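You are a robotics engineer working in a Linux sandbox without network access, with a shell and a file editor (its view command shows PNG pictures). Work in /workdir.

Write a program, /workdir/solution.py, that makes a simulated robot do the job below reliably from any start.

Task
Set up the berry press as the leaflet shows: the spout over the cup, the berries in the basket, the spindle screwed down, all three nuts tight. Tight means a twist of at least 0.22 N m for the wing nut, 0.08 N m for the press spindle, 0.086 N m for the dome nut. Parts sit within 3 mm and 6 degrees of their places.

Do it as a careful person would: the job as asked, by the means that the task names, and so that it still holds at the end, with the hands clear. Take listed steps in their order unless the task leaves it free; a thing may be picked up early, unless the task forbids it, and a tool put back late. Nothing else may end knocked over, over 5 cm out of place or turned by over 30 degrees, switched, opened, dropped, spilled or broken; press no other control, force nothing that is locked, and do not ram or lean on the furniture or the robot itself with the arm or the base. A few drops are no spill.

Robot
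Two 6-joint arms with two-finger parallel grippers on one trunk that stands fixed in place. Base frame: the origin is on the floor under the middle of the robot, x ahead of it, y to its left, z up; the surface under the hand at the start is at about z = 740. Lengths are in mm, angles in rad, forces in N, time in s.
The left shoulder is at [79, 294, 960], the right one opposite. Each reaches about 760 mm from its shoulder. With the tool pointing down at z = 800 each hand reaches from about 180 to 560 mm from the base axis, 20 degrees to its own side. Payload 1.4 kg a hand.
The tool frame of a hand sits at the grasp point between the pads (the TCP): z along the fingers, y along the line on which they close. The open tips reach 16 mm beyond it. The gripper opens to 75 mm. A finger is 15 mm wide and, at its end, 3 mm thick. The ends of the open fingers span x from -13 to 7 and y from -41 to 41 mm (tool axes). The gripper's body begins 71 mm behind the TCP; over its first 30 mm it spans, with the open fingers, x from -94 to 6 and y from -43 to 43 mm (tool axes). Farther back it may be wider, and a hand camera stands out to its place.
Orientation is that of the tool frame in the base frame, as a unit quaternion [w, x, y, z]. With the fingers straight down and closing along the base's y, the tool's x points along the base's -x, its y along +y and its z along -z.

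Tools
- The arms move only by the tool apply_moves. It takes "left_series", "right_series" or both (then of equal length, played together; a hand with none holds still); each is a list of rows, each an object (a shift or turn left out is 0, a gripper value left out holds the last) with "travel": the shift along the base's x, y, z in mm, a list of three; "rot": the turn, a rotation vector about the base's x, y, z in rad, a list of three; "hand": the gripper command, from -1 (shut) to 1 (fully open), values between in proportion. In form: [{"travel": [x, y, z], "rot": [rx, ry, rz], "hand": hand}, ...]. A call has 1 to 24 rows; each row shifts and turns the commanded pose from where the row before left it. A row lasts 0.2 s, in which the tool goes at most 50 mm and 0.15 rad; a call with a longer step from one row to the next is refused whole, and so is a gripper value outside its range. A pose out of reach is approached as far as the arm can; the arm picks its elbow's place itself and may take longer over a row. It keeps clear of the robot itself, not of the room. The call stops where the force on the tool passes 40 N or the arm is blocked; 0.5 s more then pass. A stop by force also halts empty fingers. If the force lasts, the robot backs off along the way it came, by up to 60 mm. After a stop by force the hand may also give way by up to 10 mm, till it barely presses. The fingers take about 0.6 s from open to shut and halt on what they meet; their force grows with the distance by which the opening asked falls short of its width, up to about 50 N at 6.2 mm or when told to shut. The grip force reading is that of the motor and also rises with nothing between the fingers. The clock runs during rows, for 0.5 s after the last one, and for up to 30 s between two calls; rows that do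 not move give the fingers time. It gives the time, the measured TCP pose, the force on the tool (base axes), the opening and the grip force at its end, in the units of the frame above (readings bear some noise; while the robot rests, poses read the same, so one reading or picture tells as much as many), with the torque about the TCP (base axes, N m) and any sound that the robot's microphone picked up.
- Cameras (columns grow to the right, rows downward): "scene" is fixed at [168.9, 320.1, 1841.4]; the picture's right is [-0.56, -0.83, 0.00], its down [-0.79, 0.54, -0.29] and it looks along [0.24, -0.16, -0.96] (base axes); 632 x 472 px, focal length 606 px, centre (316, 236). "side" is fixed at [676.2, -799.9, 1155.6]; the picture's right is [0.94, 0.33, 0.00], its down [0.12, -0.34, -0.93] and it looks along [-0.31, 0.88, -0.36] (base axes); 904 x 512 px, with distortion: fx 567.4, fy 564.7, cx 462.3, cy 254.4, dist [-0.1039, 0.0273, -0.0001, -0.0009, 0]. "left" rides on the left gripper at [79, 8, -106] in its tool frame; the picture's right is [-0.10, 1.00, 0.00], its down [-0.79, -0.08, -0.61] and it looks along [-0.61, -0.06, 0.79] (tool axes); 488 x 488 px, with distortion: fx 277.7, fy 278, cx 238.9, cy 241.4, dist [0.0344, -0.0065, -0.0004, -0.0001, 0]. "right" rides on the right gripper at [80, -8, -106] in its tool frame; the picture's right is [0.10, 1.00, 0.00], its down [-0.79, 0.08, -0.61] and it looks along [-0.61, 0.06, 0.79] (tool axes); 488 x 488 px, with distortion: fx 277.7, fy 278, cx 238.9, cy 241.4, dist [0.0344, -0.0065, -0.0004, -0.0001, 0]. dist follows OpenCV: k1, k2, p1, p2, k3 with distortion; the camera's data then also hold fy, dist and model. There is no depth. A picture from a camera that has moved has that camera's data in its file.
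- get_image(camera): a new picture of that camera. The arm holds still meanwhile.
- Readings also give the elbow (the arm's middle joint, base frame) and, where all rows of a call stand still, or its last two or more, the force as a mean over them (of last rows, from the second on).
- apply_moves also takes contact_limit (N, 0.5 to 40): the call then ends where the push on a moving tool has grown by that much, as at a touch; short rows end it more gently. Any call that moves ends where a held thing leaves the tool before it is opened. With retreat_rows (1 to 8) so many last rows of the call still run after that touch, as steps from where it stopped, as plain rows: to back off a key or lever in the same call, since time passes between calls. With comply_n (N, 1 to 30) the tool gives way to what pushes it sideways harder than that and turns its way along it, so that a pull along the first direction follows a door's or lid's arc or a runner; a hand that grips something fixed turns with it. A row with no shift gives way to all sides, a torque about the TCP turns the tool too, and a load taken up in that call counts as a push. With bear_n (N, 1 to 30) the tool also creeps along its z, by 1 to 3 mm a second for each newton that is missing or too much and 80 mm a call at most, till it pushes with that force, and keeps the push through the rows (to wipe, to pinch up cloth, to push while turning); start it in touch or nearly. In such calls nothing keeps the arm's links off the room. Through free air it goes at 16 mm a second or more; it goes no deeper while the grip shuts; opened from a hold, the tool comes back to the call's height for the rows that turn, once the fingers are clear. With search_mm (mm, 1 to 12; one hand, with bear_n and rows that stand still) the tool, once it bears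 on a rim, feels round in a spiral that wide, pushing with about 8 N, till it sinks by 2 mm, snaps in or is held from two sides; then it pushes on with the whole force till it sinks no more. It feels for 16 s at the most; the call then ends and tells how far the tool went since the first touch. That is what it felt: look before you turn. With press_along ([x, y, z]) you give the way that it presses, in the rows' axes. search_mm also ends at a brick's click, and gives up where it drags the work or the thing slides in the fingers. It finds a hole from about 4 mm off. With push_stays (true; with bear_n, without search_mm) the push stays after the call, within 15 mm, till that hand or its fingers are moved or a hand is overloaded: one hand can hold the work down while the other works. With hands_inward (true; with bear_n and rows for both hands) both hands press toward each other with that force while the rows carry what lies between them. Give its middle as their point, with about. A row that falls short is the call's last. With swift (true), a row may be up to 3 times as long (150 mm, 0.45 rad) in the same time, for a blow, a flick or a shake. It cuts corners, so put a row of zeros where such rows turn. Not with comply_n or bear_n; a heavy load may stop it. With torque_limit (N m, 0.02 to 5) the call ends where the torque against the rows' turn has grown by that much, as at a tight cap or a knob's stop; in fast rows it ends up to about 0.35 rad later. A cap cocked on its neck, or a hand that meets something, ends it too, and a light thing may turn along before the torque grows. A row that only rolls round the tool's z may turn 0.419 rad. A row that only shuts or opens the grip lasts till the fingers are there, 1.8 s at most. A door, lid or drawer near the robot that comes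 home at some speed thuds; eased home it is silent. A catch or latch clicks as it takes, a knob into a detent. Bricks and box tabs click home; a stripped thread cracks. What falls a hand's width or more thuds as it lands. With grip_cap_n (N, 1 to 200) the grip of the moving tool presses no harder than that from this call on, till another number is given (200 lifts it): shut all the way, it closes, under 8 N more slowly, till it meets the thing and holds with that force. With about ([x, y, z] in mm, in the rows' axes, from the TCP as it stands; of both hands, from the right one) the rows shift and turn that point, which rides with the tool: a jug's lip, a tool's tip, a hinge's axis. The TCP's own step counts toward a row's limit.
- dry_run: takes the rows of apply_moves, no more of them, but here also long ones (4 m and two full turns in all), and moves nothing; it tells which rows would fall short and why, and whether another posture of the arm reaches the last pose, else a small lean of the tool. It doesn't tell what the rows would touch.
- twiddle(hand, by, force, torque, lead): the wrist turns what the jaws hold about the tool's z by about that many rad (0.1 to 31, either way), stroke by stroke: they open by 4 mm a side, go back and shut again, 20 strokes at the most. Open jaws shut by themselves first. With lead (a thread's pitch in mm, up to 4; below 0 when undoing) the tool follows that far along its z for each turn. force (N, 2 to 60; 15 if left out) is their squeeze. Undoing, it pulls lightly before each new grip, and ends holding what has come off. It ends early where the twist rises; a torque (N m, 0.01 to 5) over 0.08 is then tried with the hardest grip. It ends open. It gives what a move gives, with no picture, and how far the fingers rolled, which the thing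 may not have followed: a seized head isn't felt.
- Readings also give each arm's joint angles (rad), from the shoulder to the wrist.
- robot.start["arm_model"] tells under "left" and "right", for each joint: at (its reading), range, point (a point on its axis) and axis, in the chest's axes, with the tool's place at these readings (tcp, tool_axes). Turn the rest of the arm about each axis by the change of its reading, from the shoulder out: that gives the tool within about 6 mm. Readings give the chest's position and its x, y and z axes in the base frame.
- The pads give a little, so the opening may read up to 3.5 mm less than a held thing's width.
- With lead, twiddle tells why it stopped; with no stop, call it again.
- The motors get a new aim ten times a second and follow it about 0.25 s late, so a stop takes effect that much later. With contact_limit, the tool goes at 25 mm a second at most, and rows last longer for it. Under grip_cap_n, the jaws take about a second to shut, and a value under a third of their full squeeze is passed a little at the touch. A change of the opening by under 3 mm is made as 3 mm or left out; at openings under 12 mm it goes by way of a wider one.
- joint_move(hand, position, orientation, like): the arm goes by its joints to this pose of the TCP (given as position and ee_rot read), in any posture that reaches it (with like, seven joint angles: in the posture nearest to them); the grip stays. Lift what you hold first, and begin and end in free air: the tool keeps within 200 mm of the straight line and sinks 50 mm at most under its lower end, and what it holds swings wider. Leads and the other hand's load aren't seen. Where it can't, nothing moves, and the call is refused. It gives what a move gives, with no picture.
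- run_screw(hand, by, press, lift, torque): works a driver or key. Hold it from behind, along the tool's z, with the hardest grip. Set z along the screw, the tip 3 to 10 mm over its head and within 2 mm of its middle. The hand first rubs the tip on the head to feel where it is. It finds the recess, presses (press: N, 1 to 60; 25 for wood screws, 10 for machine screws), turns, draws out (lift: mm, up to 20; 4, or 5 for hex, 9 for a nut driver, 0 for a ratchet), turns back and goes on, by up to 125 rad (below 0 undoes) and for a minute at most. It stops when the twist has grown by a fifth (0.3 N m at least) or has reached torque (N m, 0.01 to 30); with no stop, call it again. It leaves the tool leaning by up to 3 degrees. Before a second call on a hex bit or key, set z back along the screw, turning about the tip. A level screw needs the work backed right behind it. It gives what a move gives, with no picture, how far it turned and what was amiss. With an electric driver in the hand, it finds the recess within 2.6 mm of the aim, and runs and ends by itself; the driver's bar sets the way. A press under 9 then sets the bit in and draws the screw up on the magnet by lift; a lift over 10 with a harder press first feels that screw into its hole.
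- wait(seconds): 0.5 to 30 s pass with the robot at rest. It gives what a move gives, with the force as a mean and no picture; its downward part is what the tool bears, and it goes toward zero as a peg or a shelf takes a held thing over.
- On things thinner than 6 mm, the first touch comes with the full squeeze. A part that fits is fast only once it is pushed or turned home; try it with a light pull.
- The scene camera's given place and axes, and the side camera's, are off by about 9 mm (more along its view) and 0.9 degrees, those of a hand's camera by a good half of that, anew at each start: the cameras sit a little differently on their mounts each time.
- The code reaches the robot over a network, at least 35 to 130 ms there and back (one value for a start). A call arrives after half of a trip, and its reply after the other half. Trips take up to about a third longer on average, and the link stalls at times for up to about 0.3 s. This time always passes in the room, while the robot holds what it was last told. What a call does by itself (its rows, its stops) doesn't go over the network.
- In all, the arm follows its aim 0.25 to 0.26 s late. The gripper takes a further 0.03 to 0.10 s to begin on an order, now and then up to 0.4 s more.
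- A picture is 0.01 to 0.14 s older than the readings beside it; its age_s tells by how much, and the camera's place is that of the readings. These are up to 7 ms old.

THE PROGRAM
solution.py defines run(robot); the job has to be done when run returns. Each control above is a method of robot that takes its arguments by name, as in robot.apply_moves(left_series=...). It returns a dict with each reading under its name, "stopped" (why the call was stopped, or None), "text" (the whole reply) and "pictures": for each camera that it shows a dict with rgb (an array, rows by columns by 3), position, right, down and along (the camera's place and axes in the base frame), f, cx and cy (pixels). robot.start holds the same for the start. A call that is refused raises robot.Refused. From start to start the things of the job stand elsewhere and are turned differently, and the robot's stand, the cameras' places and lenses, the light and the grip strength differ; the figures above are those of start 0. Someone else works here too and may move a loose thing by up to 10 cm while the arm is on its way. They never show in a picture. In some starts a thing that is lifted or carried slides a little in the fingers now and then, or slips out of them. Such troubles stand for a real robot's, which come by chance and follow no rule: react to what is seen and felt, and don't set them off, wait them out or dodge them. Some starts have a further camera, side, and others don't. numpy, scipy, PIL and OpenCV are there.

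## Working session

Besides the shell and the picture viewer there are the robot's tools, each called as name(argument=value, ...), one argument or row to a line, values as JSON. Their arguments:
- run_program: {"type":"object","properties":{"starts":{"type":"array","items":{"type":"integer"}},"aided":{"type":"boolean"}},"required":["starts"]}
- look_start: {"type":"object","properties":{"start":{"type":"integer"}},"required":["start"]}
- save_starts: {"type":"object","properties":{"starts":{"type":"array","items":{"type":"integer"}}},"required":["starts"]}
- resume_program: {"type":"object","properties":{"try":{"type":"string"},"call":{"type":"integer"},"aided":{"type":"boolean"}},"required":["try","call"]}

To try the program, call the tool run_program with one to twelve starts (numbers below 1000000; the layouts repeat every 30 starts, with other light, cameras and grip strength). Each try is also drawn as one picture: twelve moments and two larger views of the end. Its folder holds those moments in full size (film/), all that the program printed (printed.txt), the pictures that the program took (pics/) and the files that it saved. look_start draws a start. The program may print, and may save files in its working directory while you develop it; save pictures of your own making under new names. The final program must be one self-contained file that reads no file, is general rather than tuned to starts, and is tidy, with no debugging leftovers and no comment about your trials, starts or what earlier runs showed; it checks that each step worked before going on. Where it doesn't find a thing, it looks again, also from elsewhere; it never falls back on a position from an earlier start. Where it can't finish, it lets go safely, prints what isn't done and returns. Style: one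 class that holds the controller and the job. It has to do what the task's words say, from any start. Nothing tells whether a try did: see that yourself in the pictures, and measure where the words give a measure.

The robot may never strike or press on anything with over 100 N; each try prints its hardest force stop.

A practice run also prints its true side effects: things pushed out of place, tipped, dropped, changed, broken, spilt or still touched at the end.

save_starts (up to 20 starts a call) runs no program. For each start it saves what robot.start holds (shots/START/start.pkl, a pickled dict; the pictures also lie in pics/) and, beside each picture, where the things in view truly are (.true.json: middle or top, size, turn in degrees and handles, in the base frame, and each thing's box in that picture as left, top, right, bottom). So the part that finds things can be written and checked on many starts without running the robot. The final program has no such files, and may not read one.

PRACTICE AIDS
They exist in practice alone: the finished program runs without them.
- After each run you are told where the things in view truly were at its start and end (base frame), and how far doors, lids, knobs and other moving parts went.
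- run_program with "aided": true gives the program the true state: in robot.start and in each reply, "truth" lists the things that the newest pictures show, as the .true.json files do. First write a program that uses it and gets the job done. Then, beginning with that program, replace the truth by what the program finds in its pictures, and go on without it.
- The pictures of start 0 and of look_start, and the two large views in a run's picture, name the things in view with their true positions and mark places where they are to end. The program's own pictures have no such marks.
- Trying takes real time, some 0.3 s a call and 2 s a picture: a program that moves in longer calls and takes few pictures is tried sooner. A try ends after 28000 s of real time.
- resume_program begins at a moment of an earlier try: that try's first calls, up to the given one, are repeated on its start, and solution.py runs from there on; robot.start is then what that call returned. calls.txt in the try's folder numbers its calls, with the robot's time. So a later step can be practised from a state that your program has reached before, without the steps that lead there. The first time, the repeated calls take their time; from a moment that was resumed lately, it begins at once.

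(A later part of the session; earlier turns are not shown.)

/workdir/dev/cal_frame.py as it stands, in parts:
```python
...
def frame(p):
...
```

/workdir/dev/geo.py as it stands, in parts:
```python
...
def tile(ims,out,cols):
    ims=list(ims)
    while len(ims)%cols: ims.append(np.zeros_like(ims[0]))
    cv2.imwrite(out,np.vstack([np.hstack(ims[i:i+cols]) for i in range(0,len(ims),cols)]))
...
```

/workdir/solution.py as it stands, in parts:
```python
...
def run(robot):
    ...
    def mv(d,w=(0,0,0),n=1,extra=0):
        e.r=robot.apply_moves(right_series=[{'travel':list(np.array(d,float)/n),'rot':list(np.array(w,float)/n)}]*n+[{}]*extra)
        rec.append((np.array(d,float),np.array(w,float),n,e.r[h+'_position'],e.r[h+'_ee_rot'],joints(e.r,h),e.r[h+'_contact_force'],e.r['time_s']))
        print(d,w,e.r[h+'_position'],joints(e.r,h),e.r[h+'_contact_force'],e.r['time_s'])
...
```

View /workdir/runs/007_start3/film.png

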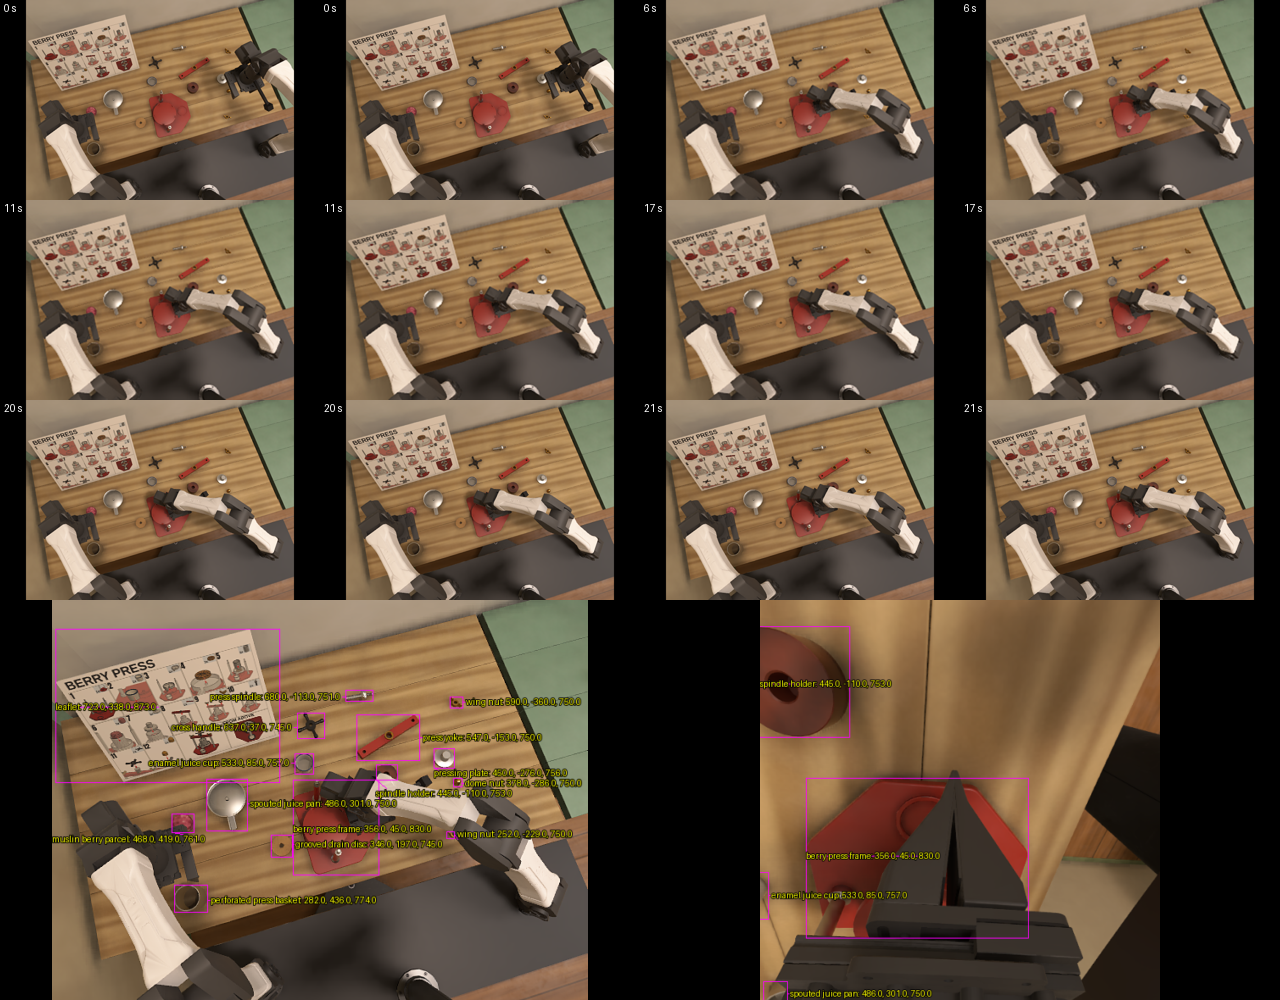

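```bash
cd /workdir; mkdir -p src; cat > src/p1_geometry.py <<'E'
"""Sets up the berry press as its leaflet shows.

Every part is found by fitting its known edges to the pictures. The same fits calibrate the
hand cameras and the arms' joint readings, and steer each part onto its seat. The frame is
drawn within reach first, and parts that no hand can take straight to it are handed on by
way of the table. Lengths are in mm, angles in rad; poses are 4 x 4 matrices.
"""
import cv2
import numpy as np
from numpy.linalg import inv, norm
from scipy.optimize import least_squares
from scipy.spatial import ConvexHull

PI = np.pi
DEG = PI / 180
UP = np.array([0.0, 0.0, 1.0])
DOWN = np.diag([-1.0, 1.0, -1.0])
TABLE = 740.0


# ---------------------------------------------------------------- poses

def rot_x(a):
    c, s = np.cos(a), np.sin(a)
    return np.array([[1, 0, 0], [0, c, -s], [0, s, c]])


def rot_y(a):
    c, s = np.cos(a), np.sin(a)
    return np.array([[c, 0, s], [0, 1, 0], [-s, 0, c]])


def rot_z(a):
    c, s = np.cos(a), np.sin(a)
    return np.array([[c, -s, 0], [s, c, 0], [0, 0, 1]])


def rot_exp(vector):
    return cv2.Rodrigues(np.array(vector, float))[0]


def rot_log(R):
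    v = np.array([R[2, 1] - R[1, 2], R[0, 2] - R[2, 0], R[1, 0] - R[0, 1]]) / 2
    s, c = norm(v), (np.trace(R) - 1) / 2
    if s < 1e-6:
        return v if c > 0 else cv2.Rodrigues(np.ascontiguousarray(R))[0].ravel()
    return v * np.arctan2(s, c) / s


def rot_nearest(M):
    u, _, v = np.linalg.svd(M)
    return u @ v


def pose(R=None, p=(0, 0, 0)):
    T = np.eye(4)
    if R is not None:
        T[:3, :3] = R
    T[:3, 3] = p
    return T


def flat(x, y, yaw=0.0, z=TABLE):
    """The pose of something that stands upright."""
    return pose(rot_z(yaw), (x, y, z))


def apply(T, points):
    return np.asarray(points, float) @ T[:3, :3].T + T[:3, 3]


def shifted(T, d):
    return pose(T[:3, :3], T[:3, 3] + d)


def nudged(T, x):
    """T shifted by x[:3] and turned by x[3:] about its own origin, along the outer axes."""
    return pose(rot_exp(x[3:]) @ T[:3, :3], T[:3, 3] + x[:3])


def offset(T, T0):
    """The x for which nudged(T0, x) is T."""
    return np.concatenate([T[:3, 3] - T0[:3, 3], rot_log(T[:3, :3] @ T0[:3, :3].T)])


def turned(T, centre, vector):
    R = rot_exp(vector)
    return pose(R @ T[:3, :3], centre + R @ (T[:3, 3] - centre))


def unit(v):
    return v / max(norm(v), 1e-9)


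def wrap(a, period=2 * PI):
    return (a + period / 2) % period - period / 2


def yaw_of(T):
    return np.arctan2(T[1, 0], T[0, 0])


def lean_of(T):
    return np.arccos(np.clip(T[2, 2], -1, 1))


def aim(heading, tilt=0.0, roll=0.0):
    """A tool that points down, leans its tips toward the heading and rolls about itself."""
    return rot_z(heading) @ rot_y(-tilt) @ rot_z(roll) @ DOWN


# ---------------------------------------------------------------- solids with visible edges

class Lathe:
    """A solid of revolution. Its profile is a list of (r, z, weight of the circle there)."""

    def __init__(self, profile, T=None, outline=1.0, step=2.0):
        self.profile = np.array(profile, float)
        self.T = pose() if T is None else T
        self.back = inv(self.T)
        self.outline, self.step = outline, step
        self.circles = [np.zeros((0, 7))]
        for r, z, weight in self.profile:
            if r > 0 and weight > 0:
                n = int(np.clip(2 * PI * r / step, 16, 90))
                c, s = np.cos(np.arange(n) * 2 * PI / n), np.sin(np.arange(n) * 2 * PI / n)
                self.circles.append(np.stack([r * c, r * s, z + 0 * c, -s, c, 0 * c, weight + 0 * c], 1))

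    def edges(self, eye):
        """Rows of point, tangent and weight along the circles and the outline."""
        e = apply(self.back, eye)
        rows = list(self.circles)
        for (r0, z0, _), (r1, z1, _) in zip(self.profile, self.profile[1:]):
            if z1 - z0 > 0.9 and self.outline:
                c = (r0 + (r1 - r0) * (e[2] - z0) / (z1 - z0)) / (np.hypot(e[0], e[1]) + 1e-9)
                for side in (1, -1) if abs(c) < 1 else ():
                    u = rot_z(np.arctan2(e[1], e[0]) + side * np.arccos(c))[:, 0]
                    rows.append(line(u * r0 + z0 * UP, u * r1 + z1 * UP, self.outline, self.step))
        rows = np.vstack(rows)
        return np.hstack([apply(self.T, rows[:, :3]), rows[:, 3:6] @ self.T[:3, :3].T, rows[:, 6:]])

    def hides(self, points, eye):
        points = apply(self.back, points)
        rays = apply(self.back, eye) - points
        length = norm(rays, axis=1)
        (x, y, z), (dx, dy, dz) = points.T, rays.T / length
        hit = np.zeros(len(points), bool)
        with np.errstate(all="ignore"):
            for (r0, z0, _), (r1, z1, _) in zip(self.profile, self.profile[1:]):
                if z0 == z1:
                    t = (z0 - z) / dz
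                    r = np.hypot(x + t * dx, y + t * dy)
                    hit |= (t > 0.3) & (t < length) & ((r - r0) * (r - r1) <= 0)
                    continue
                k = (r1 - r0) / (z1 - z0)
                r, dr = r0 + k * (z - z0), k * dz
                a, b = dx * dx + dy * dy - dr * dr, x * dx + y * dy - r * dr
                root = np.sqrt(b * b - a * (x * x + y * y - r * r))
                for t in ((-b - root) / a, (-b + root) / a):
                    h = z + t * dz
                    hit |= (t > 0.3) & (t < length) & ((h - z0) * (h - z1) <= 0)
        return hit


class Hull:
    """A convex solid, with the rows of its visible edges."""

    def __init__(self, corners, lines=()):
        self.faces = np.unique(ConvexHull(np.array(corners, float)).equations.round(7), axis=0)
        self.rows = np.vstack([np.zeros((0, 7)), *lines])

    def edges(self, eye):
        return self.rows

    def hides(self, points, eye):
        rays = eye - points
        length = norm(rays, axis=1)
        slope = rays / length[:, None] @ self.faces[:, :3].T + 1e-12
        t = (-0.02 - points @ self.faces[:, :3].T - self.faces[:, 3]) / slope
        leave = np.minimum(np.where(slope > 0, t, 1e9).min(1), length)
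        return leave - np.maximum(np.where(slope < 0, t, 0).max(1), 0) > 0.2


def line(a, b, weight, step, trim=0.0):
    u, length = unit(b - a), norm(b - a) - 2 * trim
    n = int(length / step + 1.4)
    points = a + (trim + (np.arange(n)[:, None] + 0.5) * length / n) * u
    return np.hstack([points, np.tile([*u, weight], (n, 1))])


def prism(polygon, z0, z1, weights, T=None, step=2.0, trim=0.0):
    """weights: of the lower, the upper and the upright edges."""
    low, high = (apply(pose() if T is None else T, [(x, y, z) for x, y in polygon]) for z in (z0, z1))
    pairs = (zip(low, np.roll(low, 1, 0)), zip(high, np.roll(high, 1, 0)), zip(low, high))
    lines = [line(a, b, w, step, trim) for w, group in zip(weights, pairs) if w for a, b in group]
    return Hull(np.vstack([low, high]), lines)


def box(x0, x1, y0, y1):
    return [(x0, y0), (x1, y0), (x1, y1), (x0, y1)]


def hidden(solids, points, eye):
    hit = np.zeros(len(points), bool)
    for solid in solids:
        hit |= solid.hides(points, eye)
    return hit

E
cat > src/p2_models.py <<'E'

# ---------------------------------------------------------------- the parts and the fingers
# Each part has its origin at the middle of its underside. The frame's origin lies under the
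# press axis, with the posts along x and the cup toward -y.

POST_X, POST_TOP, SHOULDER, PLATTER, RING_Y = 80.0, 180.6, 152.7, 52.3, -92.8
BASE_PLATE = [(-104.5, 59.7), (-104.5, -60), (-40, -127.5), (40, -127.5), (104.5, -60), (104.5, 59.7)]

SOLIDS = {
    "frame": [
        prism(BASE_PLATE, 3.5, 12, (0.3, 1, 0), step=4, trim=12),
        Lathe([(22.6, 15.5, 0.5), (22.6, 12, 0.3)], pose(p=(0, RING_Y, 0)), 0, 3),
        Lathe([(25, 12, 0), (25, 45.4, 0), (56.7, 45.4, 0.5), (56.7, PLATTER, 1), (0, PLATTER, 0)], outline=0),
        *[Lathe([(11, 12, 0), (11, 20.6, 0.5), (6.9, 25.4, 0.3), (6.9, SHOULDER, 1), (3.9, SHOULDER, 0.3),
                 (3.9, POST_TOP, 1), (0, POST_TOP, 0)], pose(p=(x, 0, 0)), step=2.5) for x in (-POST_X, POST_X)]],
    "cup": [Lathe([(0, 0, 0), (20.7, 0, 0.5), (22.5, 30.5, 0), (23.9, 31.5, 0.7), (23.9, 33, 0.7),
                   (21.5, 33.1, 1), (18.5, 3, 0.3), (0, 3, 0)])],
    "pan": [
        Lathe([(0, 0, 0), (49.3, 0, 0.5), (50, 20, 1), (46.9, 20, 1), (46.9, 4.2, 0.5), (3.7, 4.2, 0.5),
               (3.7, 11, 1), (0, 11, 0)], step=2.5),
        prism(box(-7.7, 7.7, -81.5, -50), 2, 12, (0.5, 1, 0), step=1.5)],
    "disc": [Lathe([(5.3, 0, 0.3), (26.5, 0, 0.6), (26.5, 9.2, 1), (5.3, 9.2, 1.5), (5.3, 0, 0)])],
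    "basket": [Lathe([(27.1, 0, 0.3), (30, 0, 0.6), (30, 67, 1), (27.1, 67, 1), (27.1, 0, 0)])],
    "berries": [Lathe([(0, 0, 0), (19, 0, 0.7), (23, 9, 0), (23, 24, 0), (20, 37, 1), (0, 41, 0)])],
    "plate": [Lathe([(0, 0, 0), (26.5, 0, 0.5), (26.5, 9, 1), (10, 9.9, 0.6), (10, 32, 1), (0, 32, 0)])],
    "yoke": [
        prism(box(-93.7, 93.7, -11.9, 11.9), 0, 15.5, (0.7, 1, 0.5), step=2.5, trim=1),
        Lathe([(11.9, 15.5, 0.6), (11.9, 20.2, 1), (7.4, 20.2, 1), (7.4, 15.5, 0)], step=1.5),
        *[Lathe([(4.7, 15.6, 1.5)], pose(p=(x, 0, 0))) for x in (-POST_X, POST_X)]],
    "wing": [
        Lathe([(0, 0, 0), (9, 0, 0.7), (9.2, 10.3, 1), (4.4, 10.3, 1), (4.4, 2, 0), (0, 2, 0)], step=1.5),
        *[prism([(8 * s, 2.4), (18.2 * s, 7.6), (20.6 * s, 18.8), (13.5 * s, 21.3), (8.3 * s, 11)], -2, 2,
                (1, 1, 1), pose(rot_x(PI / 2)), 1.5) for s in (-1, 1)]],
    "spindle": [Lathe([(0, 0, 0), (5.3, 0, 1), (6.8, 1.5, 0), (6.8, 44.2, 0.3), (13.1, 44.2, 1), (13.1, 56.1, 1),
                       (3.8, 56.1, 0.3), (3.8, 74, 1), (0, 74, 0)], step=1.5)],
    "handle": [
        Lathe([(4.4, 0, 0.5), (13.9, 0, 1), (13.9, 10, 0.6), (4.4, 10, 1), (4.4, 0, 0)], step=1.5),
        *[Lathe([(3.8, 13, 0), (3.85, 27.1, 0), (5.1, 30.1, 0), (5.1, 36.6, 0), (2.7, 38.5, 0.7), (0, 39, 0)],
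                pose(rot_z(k * PI / 2) @ rot_y(PI / 2), (0, 0, 5.2)), step=1.5) for k in range(4)]],
    "dome": [Lathe([(0, 0, 0), (9.5, 0, 1), (9.5, 7.9, 0.5), (9.05, 8.9, 0), (9.05, 12, 0.3), (6.9, 16, 0.3),
                    (4.6, 19.1, 0.3), (0, 19.1, 0)], step=1.2)],
    "holder": [Lathe([(0, 0, 0), (28, 0, 0.6), (28, 25.8, 1), (7.8, 25.8, 1), (7.8, 4, 0.2), (0, 4, 0)])],
}

# Sections of a finger in the tool frame: z and thickness at its front, x, y and z of its back edge.
FINGER = [(15, 2.95, 5.1, 0.06, 15), (8, 4.27, -3.5, 0.04, 14.42), (-2, 6.0, -10.56, 0.15, 7.37),
          (-12, 7.85, -16.35, 0.19, 1.09), (-28, 14.51, -24.57, 0.78, -7.79),
          (-44, 21.21, -32.81, 1.35, -16.75), (-56, 26.01, -40.34, 1.82, -25.32)]
RAIL = Hull([(x, y, z) for x in (-94, 9) for y in (-110, 110) for z in (-100, -55)])


def finger_solids(gap, pad=0.0):
    """Both fingers at this opening; with pad, widened by that much to mask what lies near them."""
    solids = []
    for s in (-1, 1):
        cuts = [np.array([(7.09, s * (gap / 2 + thick + pad), z + pad), (xb, s * (gap / 2 + yb - pad), zb + pad),
                          (7.09, s * (gap / 2 + 0.39 - 0.06 * z - pad), z + pad)]) for z, thick, xb, yb, zb in FINGER]
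        if pad:
            cuts.append(cuts[-1] + [(0, 0, -2), (-30, 0, -32), (0, 0, -2)])
            solids += [Hull(np.vstack(cuts[:4])), Hull(np.vstack(cuts[3:]))]
            continue
        for a, b in zip(cuts, cuts[1:]):
            lines = [line(p, q, w, 1.5) for p, q, w in zip(a, b, (1, 1, 0.3))]
            solids.append(Hull(np.vstack([a, b]), lines + [line(a[0], a[2], 3, 1.5)] * (a is cuts[0])))
    return solids

E
cat > src/p3_vision.py <<'E'

# ---------------------------------------------------------------- pictures

class View:
    """A picture with the pose of its camera, and the means to fit known solids to it."""

    def __init__(self, picture, T=None):
        axes = np.stack([picture["right"], picture["down"], picture["along"]], 1)
        self.T = pose(rot_nearest(axes), picture["position"]) if T is None else T
        self.focal = np.array([picture["f"], picture.get("fy", picture["f"])])
        self.centre = np.array([picture["cx"], picture["cy"]])
        self.dist = np.array(picture.get("dist", np.zeros(5)), float)
        self.rgb = np.asarray(picture["rgb"])
        self.smooth = cv2.GaussianBlur(self.rgb.astype(np.float32), (0, 0), 0.6)
        self.blockers = []
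        self.strengths = None

    def project(self, points):
        local = (np.asarray(points, float) - self.T[:3, 3]) @ self.T[:3, :3]
        depth = np.maximum(local[..., 2], 1e-3)
        x, y = local[..., 0] / depth, local[..., 1] / depth
        r = np.minimum(x * x + y * y, 3)
        k1, k2, p1, p2, k3 = self.dist
        g = 1 + r * (k1 + r * (k2 + r * k3))
        u, v = x * g + 2 * p1 * x * y + p2 * (r + 2 * x * x), y * g + p1 * (r + 2 * y * y) + 2 * p2 * x * y
        return np.stack([u, v], -1) * self.focal + self.centre

    def inside(self, pixels, margin=3):
        return ((pixels > margin) & (pixels < np.array(self.rgb.shape[1::-1]) - 1 - margin)).all(-1)

    def samples(self, solids, T, others=()):
        """The visible edge points of solids at T: points, pixels, normals in the picture, weights."""
        eye = self.T[:3, 3]
        local_eye = apply(inv(T), eye)
        rows = np.vstack([solid.edges(local_eye) for solid in solids])
        points = apply(T, rows[:, :3])
        pixels = self.project(points)
        seen = self.inside(pixels) & ((points - eye) @ self.T[:3, 2] > 15)
        for group, place in [(solids, T), *self.blockers, *others]:
            back = inv(place)
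            seen[seen] = ~hidden(group, apply(back, points[seen]), apply(back, eye))
        rows, pixels = rows[seen], pixels[seen]
        tangent = self.project(apply(T, rows[:, :3] + 0.2 * rows[:, 3:6])) - pixels
        length = norm(tangent, axis=1) + 1e-9
        normals = np.stack([tangent[:, 1], -tangent[:, 0]], 1) / length[:, None]
        return points[seen], pixels, normals, rows[:, 6] * np.minimum(5 * length, 1)

    def nearest_edges(self, pixels, normals, spread):
        """For each pixel, how far along its normal the likeliest edge lies, and how clear it is."""
        reach = np.ceil(2.2 * spread)
        steps = np.arange(-reach - 0.5, reach + 0.6, 0.5)
        colour = 0
        for aside in (-1.2, 0, 1.2):
            grid = pixels[:, None] + steps[:, None] * normals[:, None] + aside * (normals[:, None, ::-1] * (-1, 1))
            colour = colour + cv2.remap(self.smooth, grid.astype(np.float32), None, cv2.INTER_LINEAR,
                                        borderMode=cv2.BORDER_REPLICATE) / 3
        slope = (colour[:, 2:] - colour[:, :-2]) / (colour.mean(1, keepdims=True) + 15)
        grey = slope.mean(2, keepdims=True)
        g = np.sqrt(grey[..., 0] ** 2 + 3 * ((slope - grey) ** 2).sum(2))
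        left, mid, right, steps = g[:, :-2], g[:, 1:-1], g[:, 2:], steps[2:-2]
        peak = mid * ((mid >= left) & (mid > right))
        best = np.arange(len(g)), (peak / (peak + 0.12) * np.exp(-0.5 * (steps / spread) ** 2)).argmax(1)
        bend = np.minimum(left[best] - 2 * mid[best] + right[best], -1e-6)
        distance = steps[best[1]] + 0.25 * np.clip((left[best] - right[best]) / bend, -1, 1)
        return distance, peak[best] ** 2 / (peak[best] ** 2 + 0.07 ** 2)

    def fit(self, solids, T, prior, others=(), spreads=(3, 2, 1.5, 1.2, 1, 1), mean=None):
        """Refines the pose T. prior: standard deviations or covariance of its offset from mean.

        Returns the pose, the share of the visible edges that was found, and the information matrix.
        """
        mean = T if mean is None else mean
        prior = inv(np.diag(np.square(prior)) if np.ndim(prior) == 1 else prior)
        for spread in spreads:
            points, pixels, normals, weights = self.samples(solids, T, others)
            if len(points) < 12:
                return T, 0.0, np.zeros((6, 6))
            distance, clear = self.nearest_edges(pixels, normals, spread)
            G = np.stack([((self.project(points + 0.01 * e) - pixels) * normals).sum(1) * 100 for e in np.eye(3)], 1)
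            J = np.hstack([G, np.cross(points - T[:3, 3], G)])
            x, x0 = np.zeros(6), offset(T, mean)
            for _ in range(5):
                miss = distance - J @ x
                trust = weights * clear / (1 + (2 * miss / spread) ** 2) ** 1.5 * 1.3 / spread ** 2
                information = J.T * trust @ J
                x = np.linalg.solve(information + prior, J.T * trust @ distance - prior @ x0)
            T = nudged(T, x)
        found = weights * clear * np.exp(-0.5 * ((distance - J @ x) / 0.8) ** 2)
        return T, found.sum() / weights.sum(), information

    def edge_strengths(self):
        """How clear an edge lies at each pixel, for each of twelve directions of its normal."""
        if self.strengths is None:
            image = cv2.GaussianBlur(self.smooth, (0, 0), 0.5)
            level = cv2.GaussianBlur(image, (0, 0), 3) + 15
            slopes = [cv2.Sobel(image, cv2.CV_32F, dx, 1 - dx, scale=1 / 8) / level for dx in (1, 0)]
            greys = [s.mean(2, keepdims=True) for s in slopes]
            gx, gy = (np.concatenate([g, 1.73 * (s - g)], 2) for s, g in zip(slopes, greys))
            xx, yy, xy = (gx * gx).sum(2), (gy * gy).sum(2), (gx * gy).sum(2)
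            turns = [(float(np.cos(a)), float(np.sin(a))) for a in np.arange(12) * PI / 12]
            across = [np.sqrt(np.maximum(c * c * xx + s * s * yy + 2 * c * s * xy, 0)) for c, s in turns]
            clean = [np.maximum(across[k] - 1.5 * across[k - 6], 0) for k in range(12)]
            self.strengths = np.stack([cv2.GaussianBlur(g / (g + 0.04), (0, 0), 1.0) for g in clean])
        return self.strengths

    def search(self, solids, poses, shifts, others=(), most=160):
        """The best of the shifts for each of the poses, as (score, pose), the best first."""
        strengths, found = self.edge_strengths(), []
        for T in poses:
            points, _, normals, weights = self.samples(solids, T, others)
            if len(points) < 12:
                continue
            some = np.linspace(0, len(points) - 1, min(most, len(points))).astype(int)
            bins = np.rint(np.arctan2(normals[some, 1], normals[some, 0]) * 12 / PI).astype(int) % 12
            pixels = np.rint(self.project(points[some] + shifts[:, None])).astype(int)
            u, v = (np.clip(pixels[..., i], 0, strengths.shape[2 - i] - 1) for i in (0, 1))
            scores = strengths[bins, v, u] @ weights[some] / (weights[some].sum() + 5)
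            found.append((scores.max(), shifted(T, shifts[scores.argmax()])))
        return sorted(found, key=lambda item: -item[0])


def disc_of_shifts(radius, step, heights=(0,)):
    ticks = np.arange(-(radius // step), radius // step + 1) * step
    return np.array([(x, y, z) for x in ticks for y in ticks for z in heights if np.hypot(x, y) <= radius], float)

E
cat > src/p4_arm.py <<'E'

# ---------------------------------------------------------------- an arm

JOINT_LOW = np.array([-2.58, -1.53, 0.33, -1.535, 0.04, -2.059])
JOINT_HIGH = np.array([3.01, 2.05, 2.9, 1.535, 3.1, 2.059])
WRIST_TO_TCP = np.array([-44.0, 0.0, -166.3])
UPPER_ARM, FOREARM = 264.0, np.array([245.0, 0.0, 60.0])
JOINT_STIFFNESS = np.array([80.0, 80.0, 80.0, 40.0, 10.0, 10.0]) * 1000
ERROR_MEAN = np.array([0, 0, 0, 0, 0, 0, 0.6, 0, 0, 0]) * DEG
ERROR_SPREAD = np.array([1.5, 1.0, 1.0, 1.5, 2.5, 3.0, 0.4, 0.4, 0.4, 0.3]) * DEG


def hand_spheres(gap):
    """Spheres (x, y, z, r) in the tool frame that cover the fingers, the gripper and its camera."""
    spheres = [(-44, 0, -125, 37), (-44, 0, -166, 38), (83, 0, -110, 19), (50, 0, -118, 10), (20, 0, -122, 10)]
    spheres += [(x, y, -86, 17) for x in (-80, -56, -32, -8) for y in (-36, -12, 12, 36)]
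    for z, r in ((13, 2.5), (7, 2.7), (0, 3.2), (-8, 4), (-17, 5), (-28, 7.5), (-42, 10.5), (-60, 13.5)):
        for x in np.linspace(7 - r, r - 3.5 - 0.92 * (14.5 - z), 2 if z > 10 else 4):
            spheres += [(x, side * (gap / 2 + r - 0.3), z, r) for side in (-1, 1)]
    return np.array(spheres, float)


class Arm:
    """What is known of one arm: its kinematics, its errors, its friction and its camera."""

    def __init__(self, name):
        self.name, self.side = name, 1 if name == "left" else -1
        self.base = np.array([60.0, 300.0 * self.side, 960.0])
        s = self.side
        axes = [(-0.0975 * s, 0.9952, 0), (-0.7869, -0.0771 * s, -0.6123), (-0.6094, -0.0597 * s, 0.7906)]
        self.mount = pose(rot_nearest(np.transpose(axes)), (79.6, 7.9 * s, -106.5))
        self.errors = ERROR_MEAN.copy()
        self.q = self.command = None
        self.gap = 75.0
        # How far a joint's command leads it: a bias, and friction that goes with the way it moves.
        self.lead = np.stack([np.zeros(6), np.array([5, 12, 14, 8, 8, 6]) / 1000], 1)
        self.lead_covariance = np.tile(np.diag([0.01 ** 2, 0.006 ** 2]), (6, 1, 1))
        self.held = self.grip = None

    def chain(self, q):
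        """The tool's pose, and the places of shoulder, elbow, both wrist joints and the wrist motor."""
        R = rot_z(-self.side * q[0])
        shoulder = self.base + 20 * R[:, 0]
        elbow = shoulder + R @ rot_y(q[1])[:, 2] * UPPER_ARM
        wrist = elbow + R @ rot_y(q[1] + q[2] - PI / 2) @ FOREARM
        R = R @ rot_y(q[1] + q[2] + q[3] - PI)
        knuckle = wrist - 74 * R[:, 2]
        motor = knuckle + 50 * R[:, 0]
        R = R @ rot_x(self.side * (q[4] - PI / 2)) @ rot_z(self.side * q[5])
        return pose(R @ DOWN, knuckle + R @ WRIST_TO_TCP), np.array([shoulder, elbow, wrist, knuckle, motor])

    def forward(self, q):
        return self.chain(q)[0]

    def inverse(self, T):
        """The joint angles for the tool pose T, and by how much the arm is too short for it."""
        R = T[:3, :3] @ DOWN
        knuckle = T[:3, 3] - R @ WRIST_TO_TCP - self.base
        heading = np.arctan2(knuckle[1], knuckle[0])
        M = rot_z(-heading) @ R
        pitch, swing, roll = np.arctan2(M[0, 2], M[2, 2]), np.arcsin(-M[1, 2]), np.arctan2(M[1, 0], M[1, 1])
        r, z = np.hypot(knuckle[0], knuckle[1]) - 20 + 74 * np.sin(pitch), knuckle[2] + 74 * np.cos(pitch)
        length, span = norm(FOREARM), np.hypot(r, z)
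        bend = np.arccos(np.clip((span ** 2 - UPPER_ARM ** 2 - length ** 2) / (2 * UPPER_ARM * length), -1, 1))
        q2 = np.arctan2(r, z) - np.arctan2(length * np.sin(bend), UPPER_ARM + length * np.cos(bend))
        q3 = bend + np.arctan2(FOREARM[2], FOREARM[0])
        return np.array([-self.side * heading, q2, q3, pitch - q2 - q3 + PI, PI / 2 + self.side * swing, self.side * roll])

    def error(self, q, errors=None):
        """True minus read joint angles: fixed offsets, and sag that grows with each joint's lever."""
        errors = self.errors if errors is None else errors
        elbow, pitch = np.sin(q[1] + q[2] - PI / 2 - 0.24 + PI / 2), q[1] + q[2] + q[3] - PI
        hand = -np.sin(pitch)
        levers = [0, 0.65 * np.sin(q[1]) + 0.45 * elbow + 0.15 * hand, elbow + 0.35 * hand, hand, np.cos(q[4]), 0]
        return errors[:6] + np.array([0, *errors[6:], 0]) * levers

    def true_pose(self, q=None, errors=None):
        q = self.q if q is None else q
        return self.forward(q + self.error(q, errors))

    def solve(self, T):
        """The readings at which the tool truly has the pose T."""
        q = self.inverse(T)
        return q - self.error(q - self.error(q))

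    def slack(self, q):
        """How far the nearest joint is from its limit."""
        return min((q - JOINT_LOW).min(), (JOINT_HIGH - q).min())

    def reaches(self, T, slack=0.06):
        return self.slack(self.solve(T)) > slack

    def bearing(self, p):
        return np.arctan2(p[1] - self.base[1], p[0] - self.base[0])

    def distance(self, p):
        return np.hypot(p[0] - self.base[0], p[1] - self.base[1])

    def jacobian(self, q):
        T = self.forward(q)
        return np.stack([offset(self.forward(q + 1e-5 * e), T) * 1e5 for e in np.eye(6)], 1)

    def push(self, q, force):
        """The lead of the joint commands at which the tool pushes with this force."""
        return self.jacobian(q)[:3].T @ force / JOINT_STIFFNESS

    def learn(self, before, ways):
        """Updates the lead from a free move that began at the readings before and ended along ways."""
        self.lead_covariance[:, 0, 0] += 0.001 ** 2 + (0.01 * min(norm(self.q - before), 0.6)) ** 2
        lead = self.inverse(self.command) - self.q
        for j in np.flatnonzero(ways):
            h, P = np.array([1.0, ways[j]]), self.lead_covariance[j]
            miss = lead[j] - h @ self.lead[j]
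            stuck = abs(self.q[j] - before[j]) < 0.002
            if not (stuck and miss * ways[j] < 0):
                gain = P @ h / (h @ P @ h + 0.002 ** 2)
                self.lead[j] += gain * miss
                self.lead_covariance[j] = P - np.outer(gain, h @ P) + np.diag([0, 0.0005 ** 2])
        self.lead[:, 1] = np.clip(self.lead[:, 1], 0.001, 0.05)

E
cat > src/p5_control.py <<'E'

# ---------------------------------------------------------------- the job

class Trouble(Exception):
    """A step did not go as it should."""


class BerryPress:
    def __init__(self, robot):
        self.robot = robot
        self.left, self.right = self.arms = Arm("left"), Arm("right")
        self.place = {}
        self.fitted = {}
        self.sightings = []
        self.frame_places = []
        self.reply = None
        self.read(robot.start)
        for arm in self.arms:
            arm.command = arm.forward(arm.q)

    # ------------------------------------------------------------ controls

    def read(self, reply):
        self.reply = reply
        for arm in self.arms:
            w, *v = unit(np.array(reply[arm.name + "_ee_rot"], float))
            R = rot_exp(2 * np.arctan2(norm(v), w) * unit(np.array(v)))
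            arm.q = arm.inverse(pose(R, reply[arm.name + "_position"]))
            arm.gap = reply[arm.name + "_finger_gap"]
        return reply

    def force(self, arm):
        return np.array(self.reply[arm.name + "_contact_force"], float)

    def lose_track(self, arm):
        """After a stop or a built-in motion, the command lies about where the tool is."""
        arm.command = arm.forward(arm.q)
        arm.lead_covariance[:, 0, 0] += 0.01 ** 2

    def send(self, arm, poses, gaps=None, **options):
        """Commands a series of poses, as the motors count them. Returns why it stopped, if it did."""
        rows, last = [], arm.command
        for i, T in enumerate(poses):
            step = offset(T, last)
            n = int(max(norm(step[:3]) / 49, norm(step[3:]) / (0.44 if options.get("swift") else 0.148))) + 1
            row = {"travel": (step[:3] / n).tolist(), "rot": (step[3:] / n).tolist()}
            if gaps is not None and gaps[i] is not None:
                row["hand"] = float(np.clip(gaps[i] / 37.5 - 1, -1, 1))
            rows += [row] * n
            last = T
        for i in range(0, len(rows), 24):
            reply = self.read(self.robot.apply_moves(**{arm.name + "_series": rows[i:i + 24]}, **options))
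            if reply["stopped"]:
                self.lose_track(arm)
                return reply["stopped"]
        arm.command = last
        return None

    def follow(self, arm, path, gap=None, force=None, free=True, **options):
        """Leads the joints through a series of readings, making up for their friction.

        With force, the tool comes to push that hard at the end of the path.
        """
        before, poses, ways = arm.q, [], np.zeros(6)
        lead = arm.inverse(arm.command) - arm.q
        for i, (a, b) in enumerate(zip([arm.q, *path], path)):
            going = np.abs(b - a) > 0.0012 / len(path)
            ways = np.where(going, np.sign(b - a), ways)
            lead = np.where(going, arm.lead[:, 0] + ways * arm.lead[:, 1], lead)
            extra = 0 if force is None else arm.push(b, force) * (i + 1) / len(path)
            poses.append(arm.forward(np.clip(b + lead + extra, JOINT_LOW - 0.06 * (np.arange(6) == 2), JOINT_HIGH)))
        stopped = self.send(arm, poses, [gap] * len(poses), **options)
        if free and not stopped and force is None:
            arm.learn(before, ways)
        return stopped

    def slide(self, arm, T, pace=20.0, **options):
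        """Moves the tool straight to the true pose T, by about pace mm a row."""
        start = arm.true_pose()
        step = offset(T, start)
        n = int(max(norm(step[:3]) / pace, norm(step[3:]) / 0.12)) + 1
        path = [arm.solve(nudged(start, step * (i + 1) / n)) for i in range(n)]
        return self.follow(arm, path, **options)

    def settle(self, arm, T, within=1.0, tries=3, **options):
        """Goes to T and corrects till the readings agree with it."""
        for i in range(tries):
            miss = offset(T, arm.true_pose())
            if norm(miss[:3]) + 60 * norm(miss[3:]) < within and (i or not options):
                break
            if self.slide(arm, T, **options):
                raise Trouble("the %s arm was stopped on its way" % arm.name)

    def fingers(self, arm, gap, cap=200):
        self.send(arm, [arm.command], [gap], grip_cap_n=cap)

    # ------------------------------------------------------------ looking

    def look(self, arm):
        view = View(self.robot.get_image(camera=arm.name)["pictures"][arm.name], arm.true_pose() @ arm.mount)
        view.blockers = [(finger_solids(arm.gap, 1.2) + [RAIL], arm.true_pose())]
        return view

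    def fit_mount(self, arm, pictures):
        """Finds where the camera sits on the hand from the fingers in (picture, opening) pairs."""
        nominal = Arm(arm.name).mount
        prior = np.diag(1 / np.array([4, 4, 4, 0.005, 0.005, 0.005]) ** 2)
        views = [(View(picture), finger_solids(gap)) for picture, gap in pictures]
        for spread in (12, 9, 6, 4, 3, 2, 1.5, 1, 1):
            rows = []
            for view, solids in views:
                view.T = arm.mount
                points, pixels, normals, weights = view.samples(solids, pose())
                distance, clear = view.nearest_edges(pixels, normals, spread)
                G = np.stack([((pixels - view.project(points + 0.01 * e)) * normals).sum(1) * 100 for e in np.eye(3)], 1)
                rows.append(np.column_stack([G, np.cross(points - arm.mount[:3, 3], G), distance, weights * clear]))
            rows = np.vstack(rows)
            J, distance, x = rows[:, :6], rows[:, 6], np.zeros(6)
            for _ in range(4):
                trust = rows[:, 7] / (1 + (2 * (distance - J @ x) / spread) ** 2) ** 1.5 * 1.3 / spread ** 2
                x = np.linalg.solve(J.T * trust @ J + prior, J.T * trust @ distance - prior @ offset(arm.mount, nominal))
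            arm.mount = nudged(arm.mount, x)
        return (rows[:, 7] * (np.abs(distance - J @ x) < 0.7)).sum() / rows[:, 7].sum()

    def sight_frame(self, arm, view, radius=6.0, turn=0.0, others=()):
        """Fits the frame to a hand's picture. Returns its pose as this arm's readings would have it."""
        guess, solids = self.place["frame"], SOLIDS["frame"]
        poses = [guess @ pose(rot_z(a)) for a in np.arange(-turn, turn + 1e-6, 2 * DEG)]
        heights = (0,) if radius < 10 else (-5, 0, 5, 10)
        found = view.search(solids, poses, disc_of_shifts(radius, max(1.5, radius / 14), heights), others)
        if not found:
            return None
        spreads = (3, 2, 1.5, 1.2, 1, 1) if radius < 10 else (8, 6, 5, 4, 3, 2, 1.5, 1, 1)
        T, share, information = view.fit(solids, found[0][1], [10, 10, 6, 0.04, 0.04, 0.1], others, spreads)
        if share < 0.35:
            return None
        self.sightings.append((arm, arm.q, inv(arm.true_pose()) @ T, information, len(self.frame_places) - 1))
        return T

    def calibrate(self):
        """Fits both arms' joint errors and the frame's places to all sightings of the frame."""
        n = len(ERROR_MEAN)
        sightings = self.sightings[:10] + self.sightings[10:][-24:]
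        weights = []
        for arm, q, seen, information, _ in sightings:
            play = np.array([0.1, 0.1, 0.15, 0.2, 0.2, 0.2]) * DEG
            J = arm.jacobian(q)
            J[:3] += np.cross(J[3:].T, arm.forward(q)[:3, :3] @ seen[:3, 3]).T
            covariance = inv(information + np.eye(6) * 1e-3) + (J * play ** 2) @ J.T + np.diag([0.1] * 3 + [1e-6] * 3)
            weights.append(inv(np.linalg.cholesky(covariance)))
        start = np.concatenate([self.left.errors, self.right.errors, np.ravel(self.frame_places)])

        def misses(x):
            errors = {self.left: x[:n], self.right: x[n:2 * n]}
            out = [(errors[arm] - ERROR_MEAN) / ERROR_SPREAD for arm in self.arms] + [(x - start)[2 * n:] / 300]
            for (arm, q, seen, _, k), W in zip(sightings, weights):
                out.append(W @ offset(arm.true_pose(q, errors[arm]) @ seen, flat(*x[2 * n + 3 * k:][:3])))
            return np.concatenate(out)

        scale = np.concatenate([ERROR_SPREAD, ERROR_SPREAD, np.tile([5, 5, 0.03], len(self.frame_places))])
        result = least_squares(misses, start, x_scale=scale, loss="soft_l1", f_scale=2.0, max_nfev=6)
        self.left.errors, self.right.errors = result.x[:n], result.x[n:2 * n]
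        self.frame_places = list(result.x[2 * n:].reshape(-1, 3))
        self.place["frame"] = flat(*self.frame_places[-1])
        return result

E
cat > dev/build.py <<'E'
import glob,sys
src=''.join(open(f).read() for f in sorted(glob.glob('/workdir/src/p*.py')))
open('/workdir/dev/core.py','w').write(src)
if len(sys.argv)>1 and sys.argv[1]=='final':
    open('/workdir/solution.py','w').write(src)
elif len(sys.argv)>1:
    open('/workdir/solution.py','w').write(src+'\n'+open('/workdir/dev/hooks.py').read()+'\n'+open(sys.argv[1]).read())
E
cat > dev/hooks.py <<'E'
import sys, pickle, time, os
np.set_printoptions(precision=2, suppress=True, linewidth=200)
sys.stdout = open('out.txt', 'w', buffering=1)
NAMES = {'berry press frame': 'frame', 'enamel juice cup': 'cup', 'spouted juice pan': 'pan', 'grooved drain disc': 'disc',
         'perforated press basket': 'basket', 'muslin berry parcel': 'berries', 'pressing plate': 'plate', 'press yoke': 'yoke',
         'cross handle': 'handle', 'wing nut': 'wing', 'press spindle': 'spindle', 'dome nut': 'dome', 'spindle holder': 'holder', 'leaflet': 'leaflet'}
def truth_poses(things):
    out = {}
    for t in things:
        k = NAMES.get(t['name'], t['name']); c = np.array(t['centre']); R = rot_z(t['yaw'] * DEG)
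        if k == 'wing': k = 'wing 2' if 'wing 1' in out else 'wing 1'
        p = c + R @ [0, {'frame': 34, 'pan': 16}.get(k, 0), 0]; p[2] = t['foot_top_z'][0]
        out[k] = pose(R, p)
    return out
class Counting:
    def __init__(s, robot): s.r = robot; s.n = 0; s.start = robot.start; s.Refused = robot.Refused; s.log = []; s.truth = robot.start.get('truth')
    def __getattr__(s, k):
        f = getattr(s.r, k)
        def g(**kw):
            r = f(**kw); s.n += 1
            if 'truth' in r and r['truth']: s.truth = r['truth']
            return r
        return g
def overlay(view, items, name, sc=2):
    im = cv2.resize(view.rgb[:, :, ::-1], None, fx=sc, fy=sc, interpolation=cv2.INTER_CUBIC)
    for (solids, T, others), col in zip(items, [(0, 255, 0), (255, 255, 0), (255, 0, 255), (0, 255, 255)] * 5):
        for u, v in view.samples(solids, T, others)[1]:
            cv2.circle(im, (int(((u + .5) * sc - .5) * 16), int(((v + .5) * sc - .5) * 16)), 9, col, -1, cv2.LINE_AA, 4)
    os.makedirs('ov', exist_ok=True); cv2.imwrite('ov/%s.jpg' % name, im, [1, 92])
def show(x): return np.r_[x[:3], np.array(x[3:]) / DEG].round(2)
E
cat > dev/t_drag.py <<'E'
def run(robot):
    robot = Counting(robot); j = BerryPress(robot)
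    P = truth_poses(robot.start['truth']); F = P['frame']; j.place['frame'] = F; j.frame_places = [np.r_[F[:2, 3], yaw_of(F)]]
    for arm in j.arms:
        pics = [(robot.start['pictures'][arm.name], 75)]
        j.fingers(arm, 30); pics.append((robot.get_image(camera=arm.name)['pictures'][arm.name], 30)); j.fingers(arm, 75)
        print('mount', j.fit_mount(arm, pics), show(offset(arm.mount, Arm(arm.name).mount)))
    def sight(arm, tag, radius=20, turn=4 * DEG):
        v = j.look(arm); T = j.sight_frame(arm, v, radius, turn)
        if T is None: print('no frame'); return
        overlay(v, [(SOLIDS['frame'], T, ())], tag); print('seen', show(offset(T, j.place['frame'])))
        t = time.time(); r = j.calibrate(); print('  cal', r.cost, arm.errors / DEG, j.frame_places[-1], time.time() - t)
    for arm in j.arms:
        b = arm.bearing(F[:3, 3]); u = rot_z(b)[:, 0]
        for k, (r, z, tilt, roll) in enumerate([(-60, 975, 15, 0), (-50, 975, 20, 60), (-50, 975, 20, -60), (-120, 960, 5, 0)]):
            T = pose(aim(b, tilt * DEG, roll * DEG), [*(F[:3, 3] + r * u)[:2], z])
            print(arm.name, 'reach', arm.reaches(T))
            if not arm.reaches(T): continue
            for i in range(3):
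                j.slide(arm, T, pace=40); print('   miss', show(offset(arm.true_pose(), T)), (arm.lead.T * 1000).round())
            sight(arm, arm.name + str(k))
        j.slide(arm, pose(aim(0, 10 * DEG), (300, 400 * arm.side, 980)), pace=40)
    arm = j.left; F = j.place['frame']
    post = min((apply(F, (x, 0, 0)) for x in (-80, 80)), key=arm.distance); b = arm.bearing(post); u = rot_z(b)[:, 0]
    G = pose(aim(b, 40 * DEG), post + 85 * UP + 4 * u)
    print('grasp', G[:3, 3], arm.solve(G))
    j.slide(arm, shifted(G, -110 * u + 100 * UP), pace=40, gap=45); j.settle(arm, shifted(G, -60 * u)); sight(arm, 'pre', 6, 0)
    j.settle(arm, G); j.fingers(arm, 0); print('gap', arm.gap, j.force(arm))
    pickle.dump((j.arms, j.place, j.frame_places, j.sightings, G), open('state.pkl', 'wb')); print('calls', robot.n)
    rec = []
    def rep(tag):
        q = robot.get_image(camera='scene'); t = [t for t in q['truth'] if 'frame' in t['name']][0]
        print(tag, 'F', j.force(arm), j.reply['left_moment'], 'dev', show(offset(arm.true_pose(), G)), 'lead', ((arm.inverse(arm.command) - arm.q) * 1000).round(), t['centre'], t['yaw'], t['tilt'], j.reply['stopped'])
        rec.append((arm.q, arm.inverse(arm.command), j.force(arm), j.reply['left_moment']))
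    for f in (5, 10, 15, 20, 25, 30):
        j.follow(arm, [arm.solve(G)] * 3, force=-f * u); rep(f)
        if norm(offset(arm.true_pose(), G)[:3]) > 25 or j.reply['stopped']: break
    j.follow(arm, [arm.q] * 3, free=False); rep('rest')
    G = arm.true_pose()
    for f in (5, 10, 15, 20, 25):
        j.follow(arm, [arm.solve(G)] * 3, force=f * UP); rep(f)
        if norm(offset(arm.true_pose(), G)[:3]) > 20 or j.reply['stopped']: break
    j.slide(arm, G, free=False, pace=3); rep('down')
    j.fingers(arm, 45); j.slide(arm, shifted(arm.true_pose(), -70 * u + 30 * UP))
    pickle.dump(rec, open('rec.pkl', 'wb'))
E
python3 dev/build.py dev/t_drag.py; cd dev; python3 -c "import core"
```

```text
(no output)
```

run_program(
  starts=[4],
  aided=true,
)

```text
start 4: the program crashed; ended at 35 s after 29 calls; force stops 0; side effects: bp base is still touched; picture: runs/009_start4/film.png
truly, at the start (base frame, mm): berry press frame middle [505.0, 56.0, 830.0], turned -102.0 degrees; enamel juice cup middle [302.0, 175.0, 757.0], turned 83.0 degrees; spouted juice pan middle [490.0, 283.0, 750.0], turned -2.0 degrees; grooved drain disc middle [534.0, 488.0, 745.0], turned 160.0 degrees; perforated press basket middle [376.0, 268.0, 774.0], turned -31.0 degrees; muslin berry parcel middle [423.0, 437.0, 761.0], turned -68.0 degrees; pressing plate middle [324.0, 39.0, 756.0], turned 138.0 degrees; press yoke middle [701.0, -91.0, 750.0], turned 63.0 degrees; cross handle middle [424.0, -381.0, 745.0], turned 86.0 degrees; wing nut middle [321.0, -105.0, 750.0], turned 95.0 degrees; wing nut middle [331.0, -58.0, 750.0], turned 0.0 degrees; press spindle middle [486.0, -234.0, 751.0], turned -112.0 degrees; dome nut middle [374.0, -145.0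, 750.0], turned 107.0 degrees; spindle holder middle [495.0, -110.0, 753.0], turned -90.0 degrees
truly, at the end (base frame, mm): berry press frame middle [513.0, 56.0, 835.0], turned -103.0 degrees; enamel juice cup middle [302.0, 175.0, 757.0], turned 83.0 degrees; spouted juice pan middle [490.0, 283.0, 750.0], turned -2.0 degrees; grooved drain disc middle [534.0, 488.0, 745.0], turned 160.0 degrees; perforated press basket middle [376.0, 268.0, 774.0], turned -31.0 degrees; muslin berry parcel middle [423.0, 437.0, 761.0], turned -68.0 degrees; pressing plate middle [324.0, 39.0, 756.0], turned 138.0 degrees; press yoke middle [701.0, -91.0, 750.0], turned 63.0 degrees; cross handle middle [424.0, -381.0, 745.0], turned 86.0 degrees; wing nut middle [321.0, -105.0, 750.0], turned 95.0 degrees; wing nut middle [331.0, -58.0, 750.0], turned 0.0 degrees; press spindle middle [486.0, -234.0, 751.0], turned -112.0 degrees; dome nut middle [374.0, -145.0, 750.0], turned 107.0 degrees; leaflet middle [757.0, 295.0, 873.0], turned -91.0 degrees; spindle holder middle [495.0, -110.0, 753.0], turned -90.0 degrees
Traceback (most recent call last):
  File "solution.py", line 746, in run
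    pickle.dump((j.arms, j.place, j.frame_places, j.sightings, G), open('state.pkl', 'wb')); print('calls', robot.n)
    ~~~~~~~~~~~^^^^^^^^^^^^^^^^^^^^^^^^^^^^^^^^^^^^^^^^^^^^^^^^^^^^^^^^^^^^^^^^^^^^^^^^^^^^
_pickle.PicklingError: Can't pickle <class '<run_path>.Arm'>: import of module '<run_path>' failed
```

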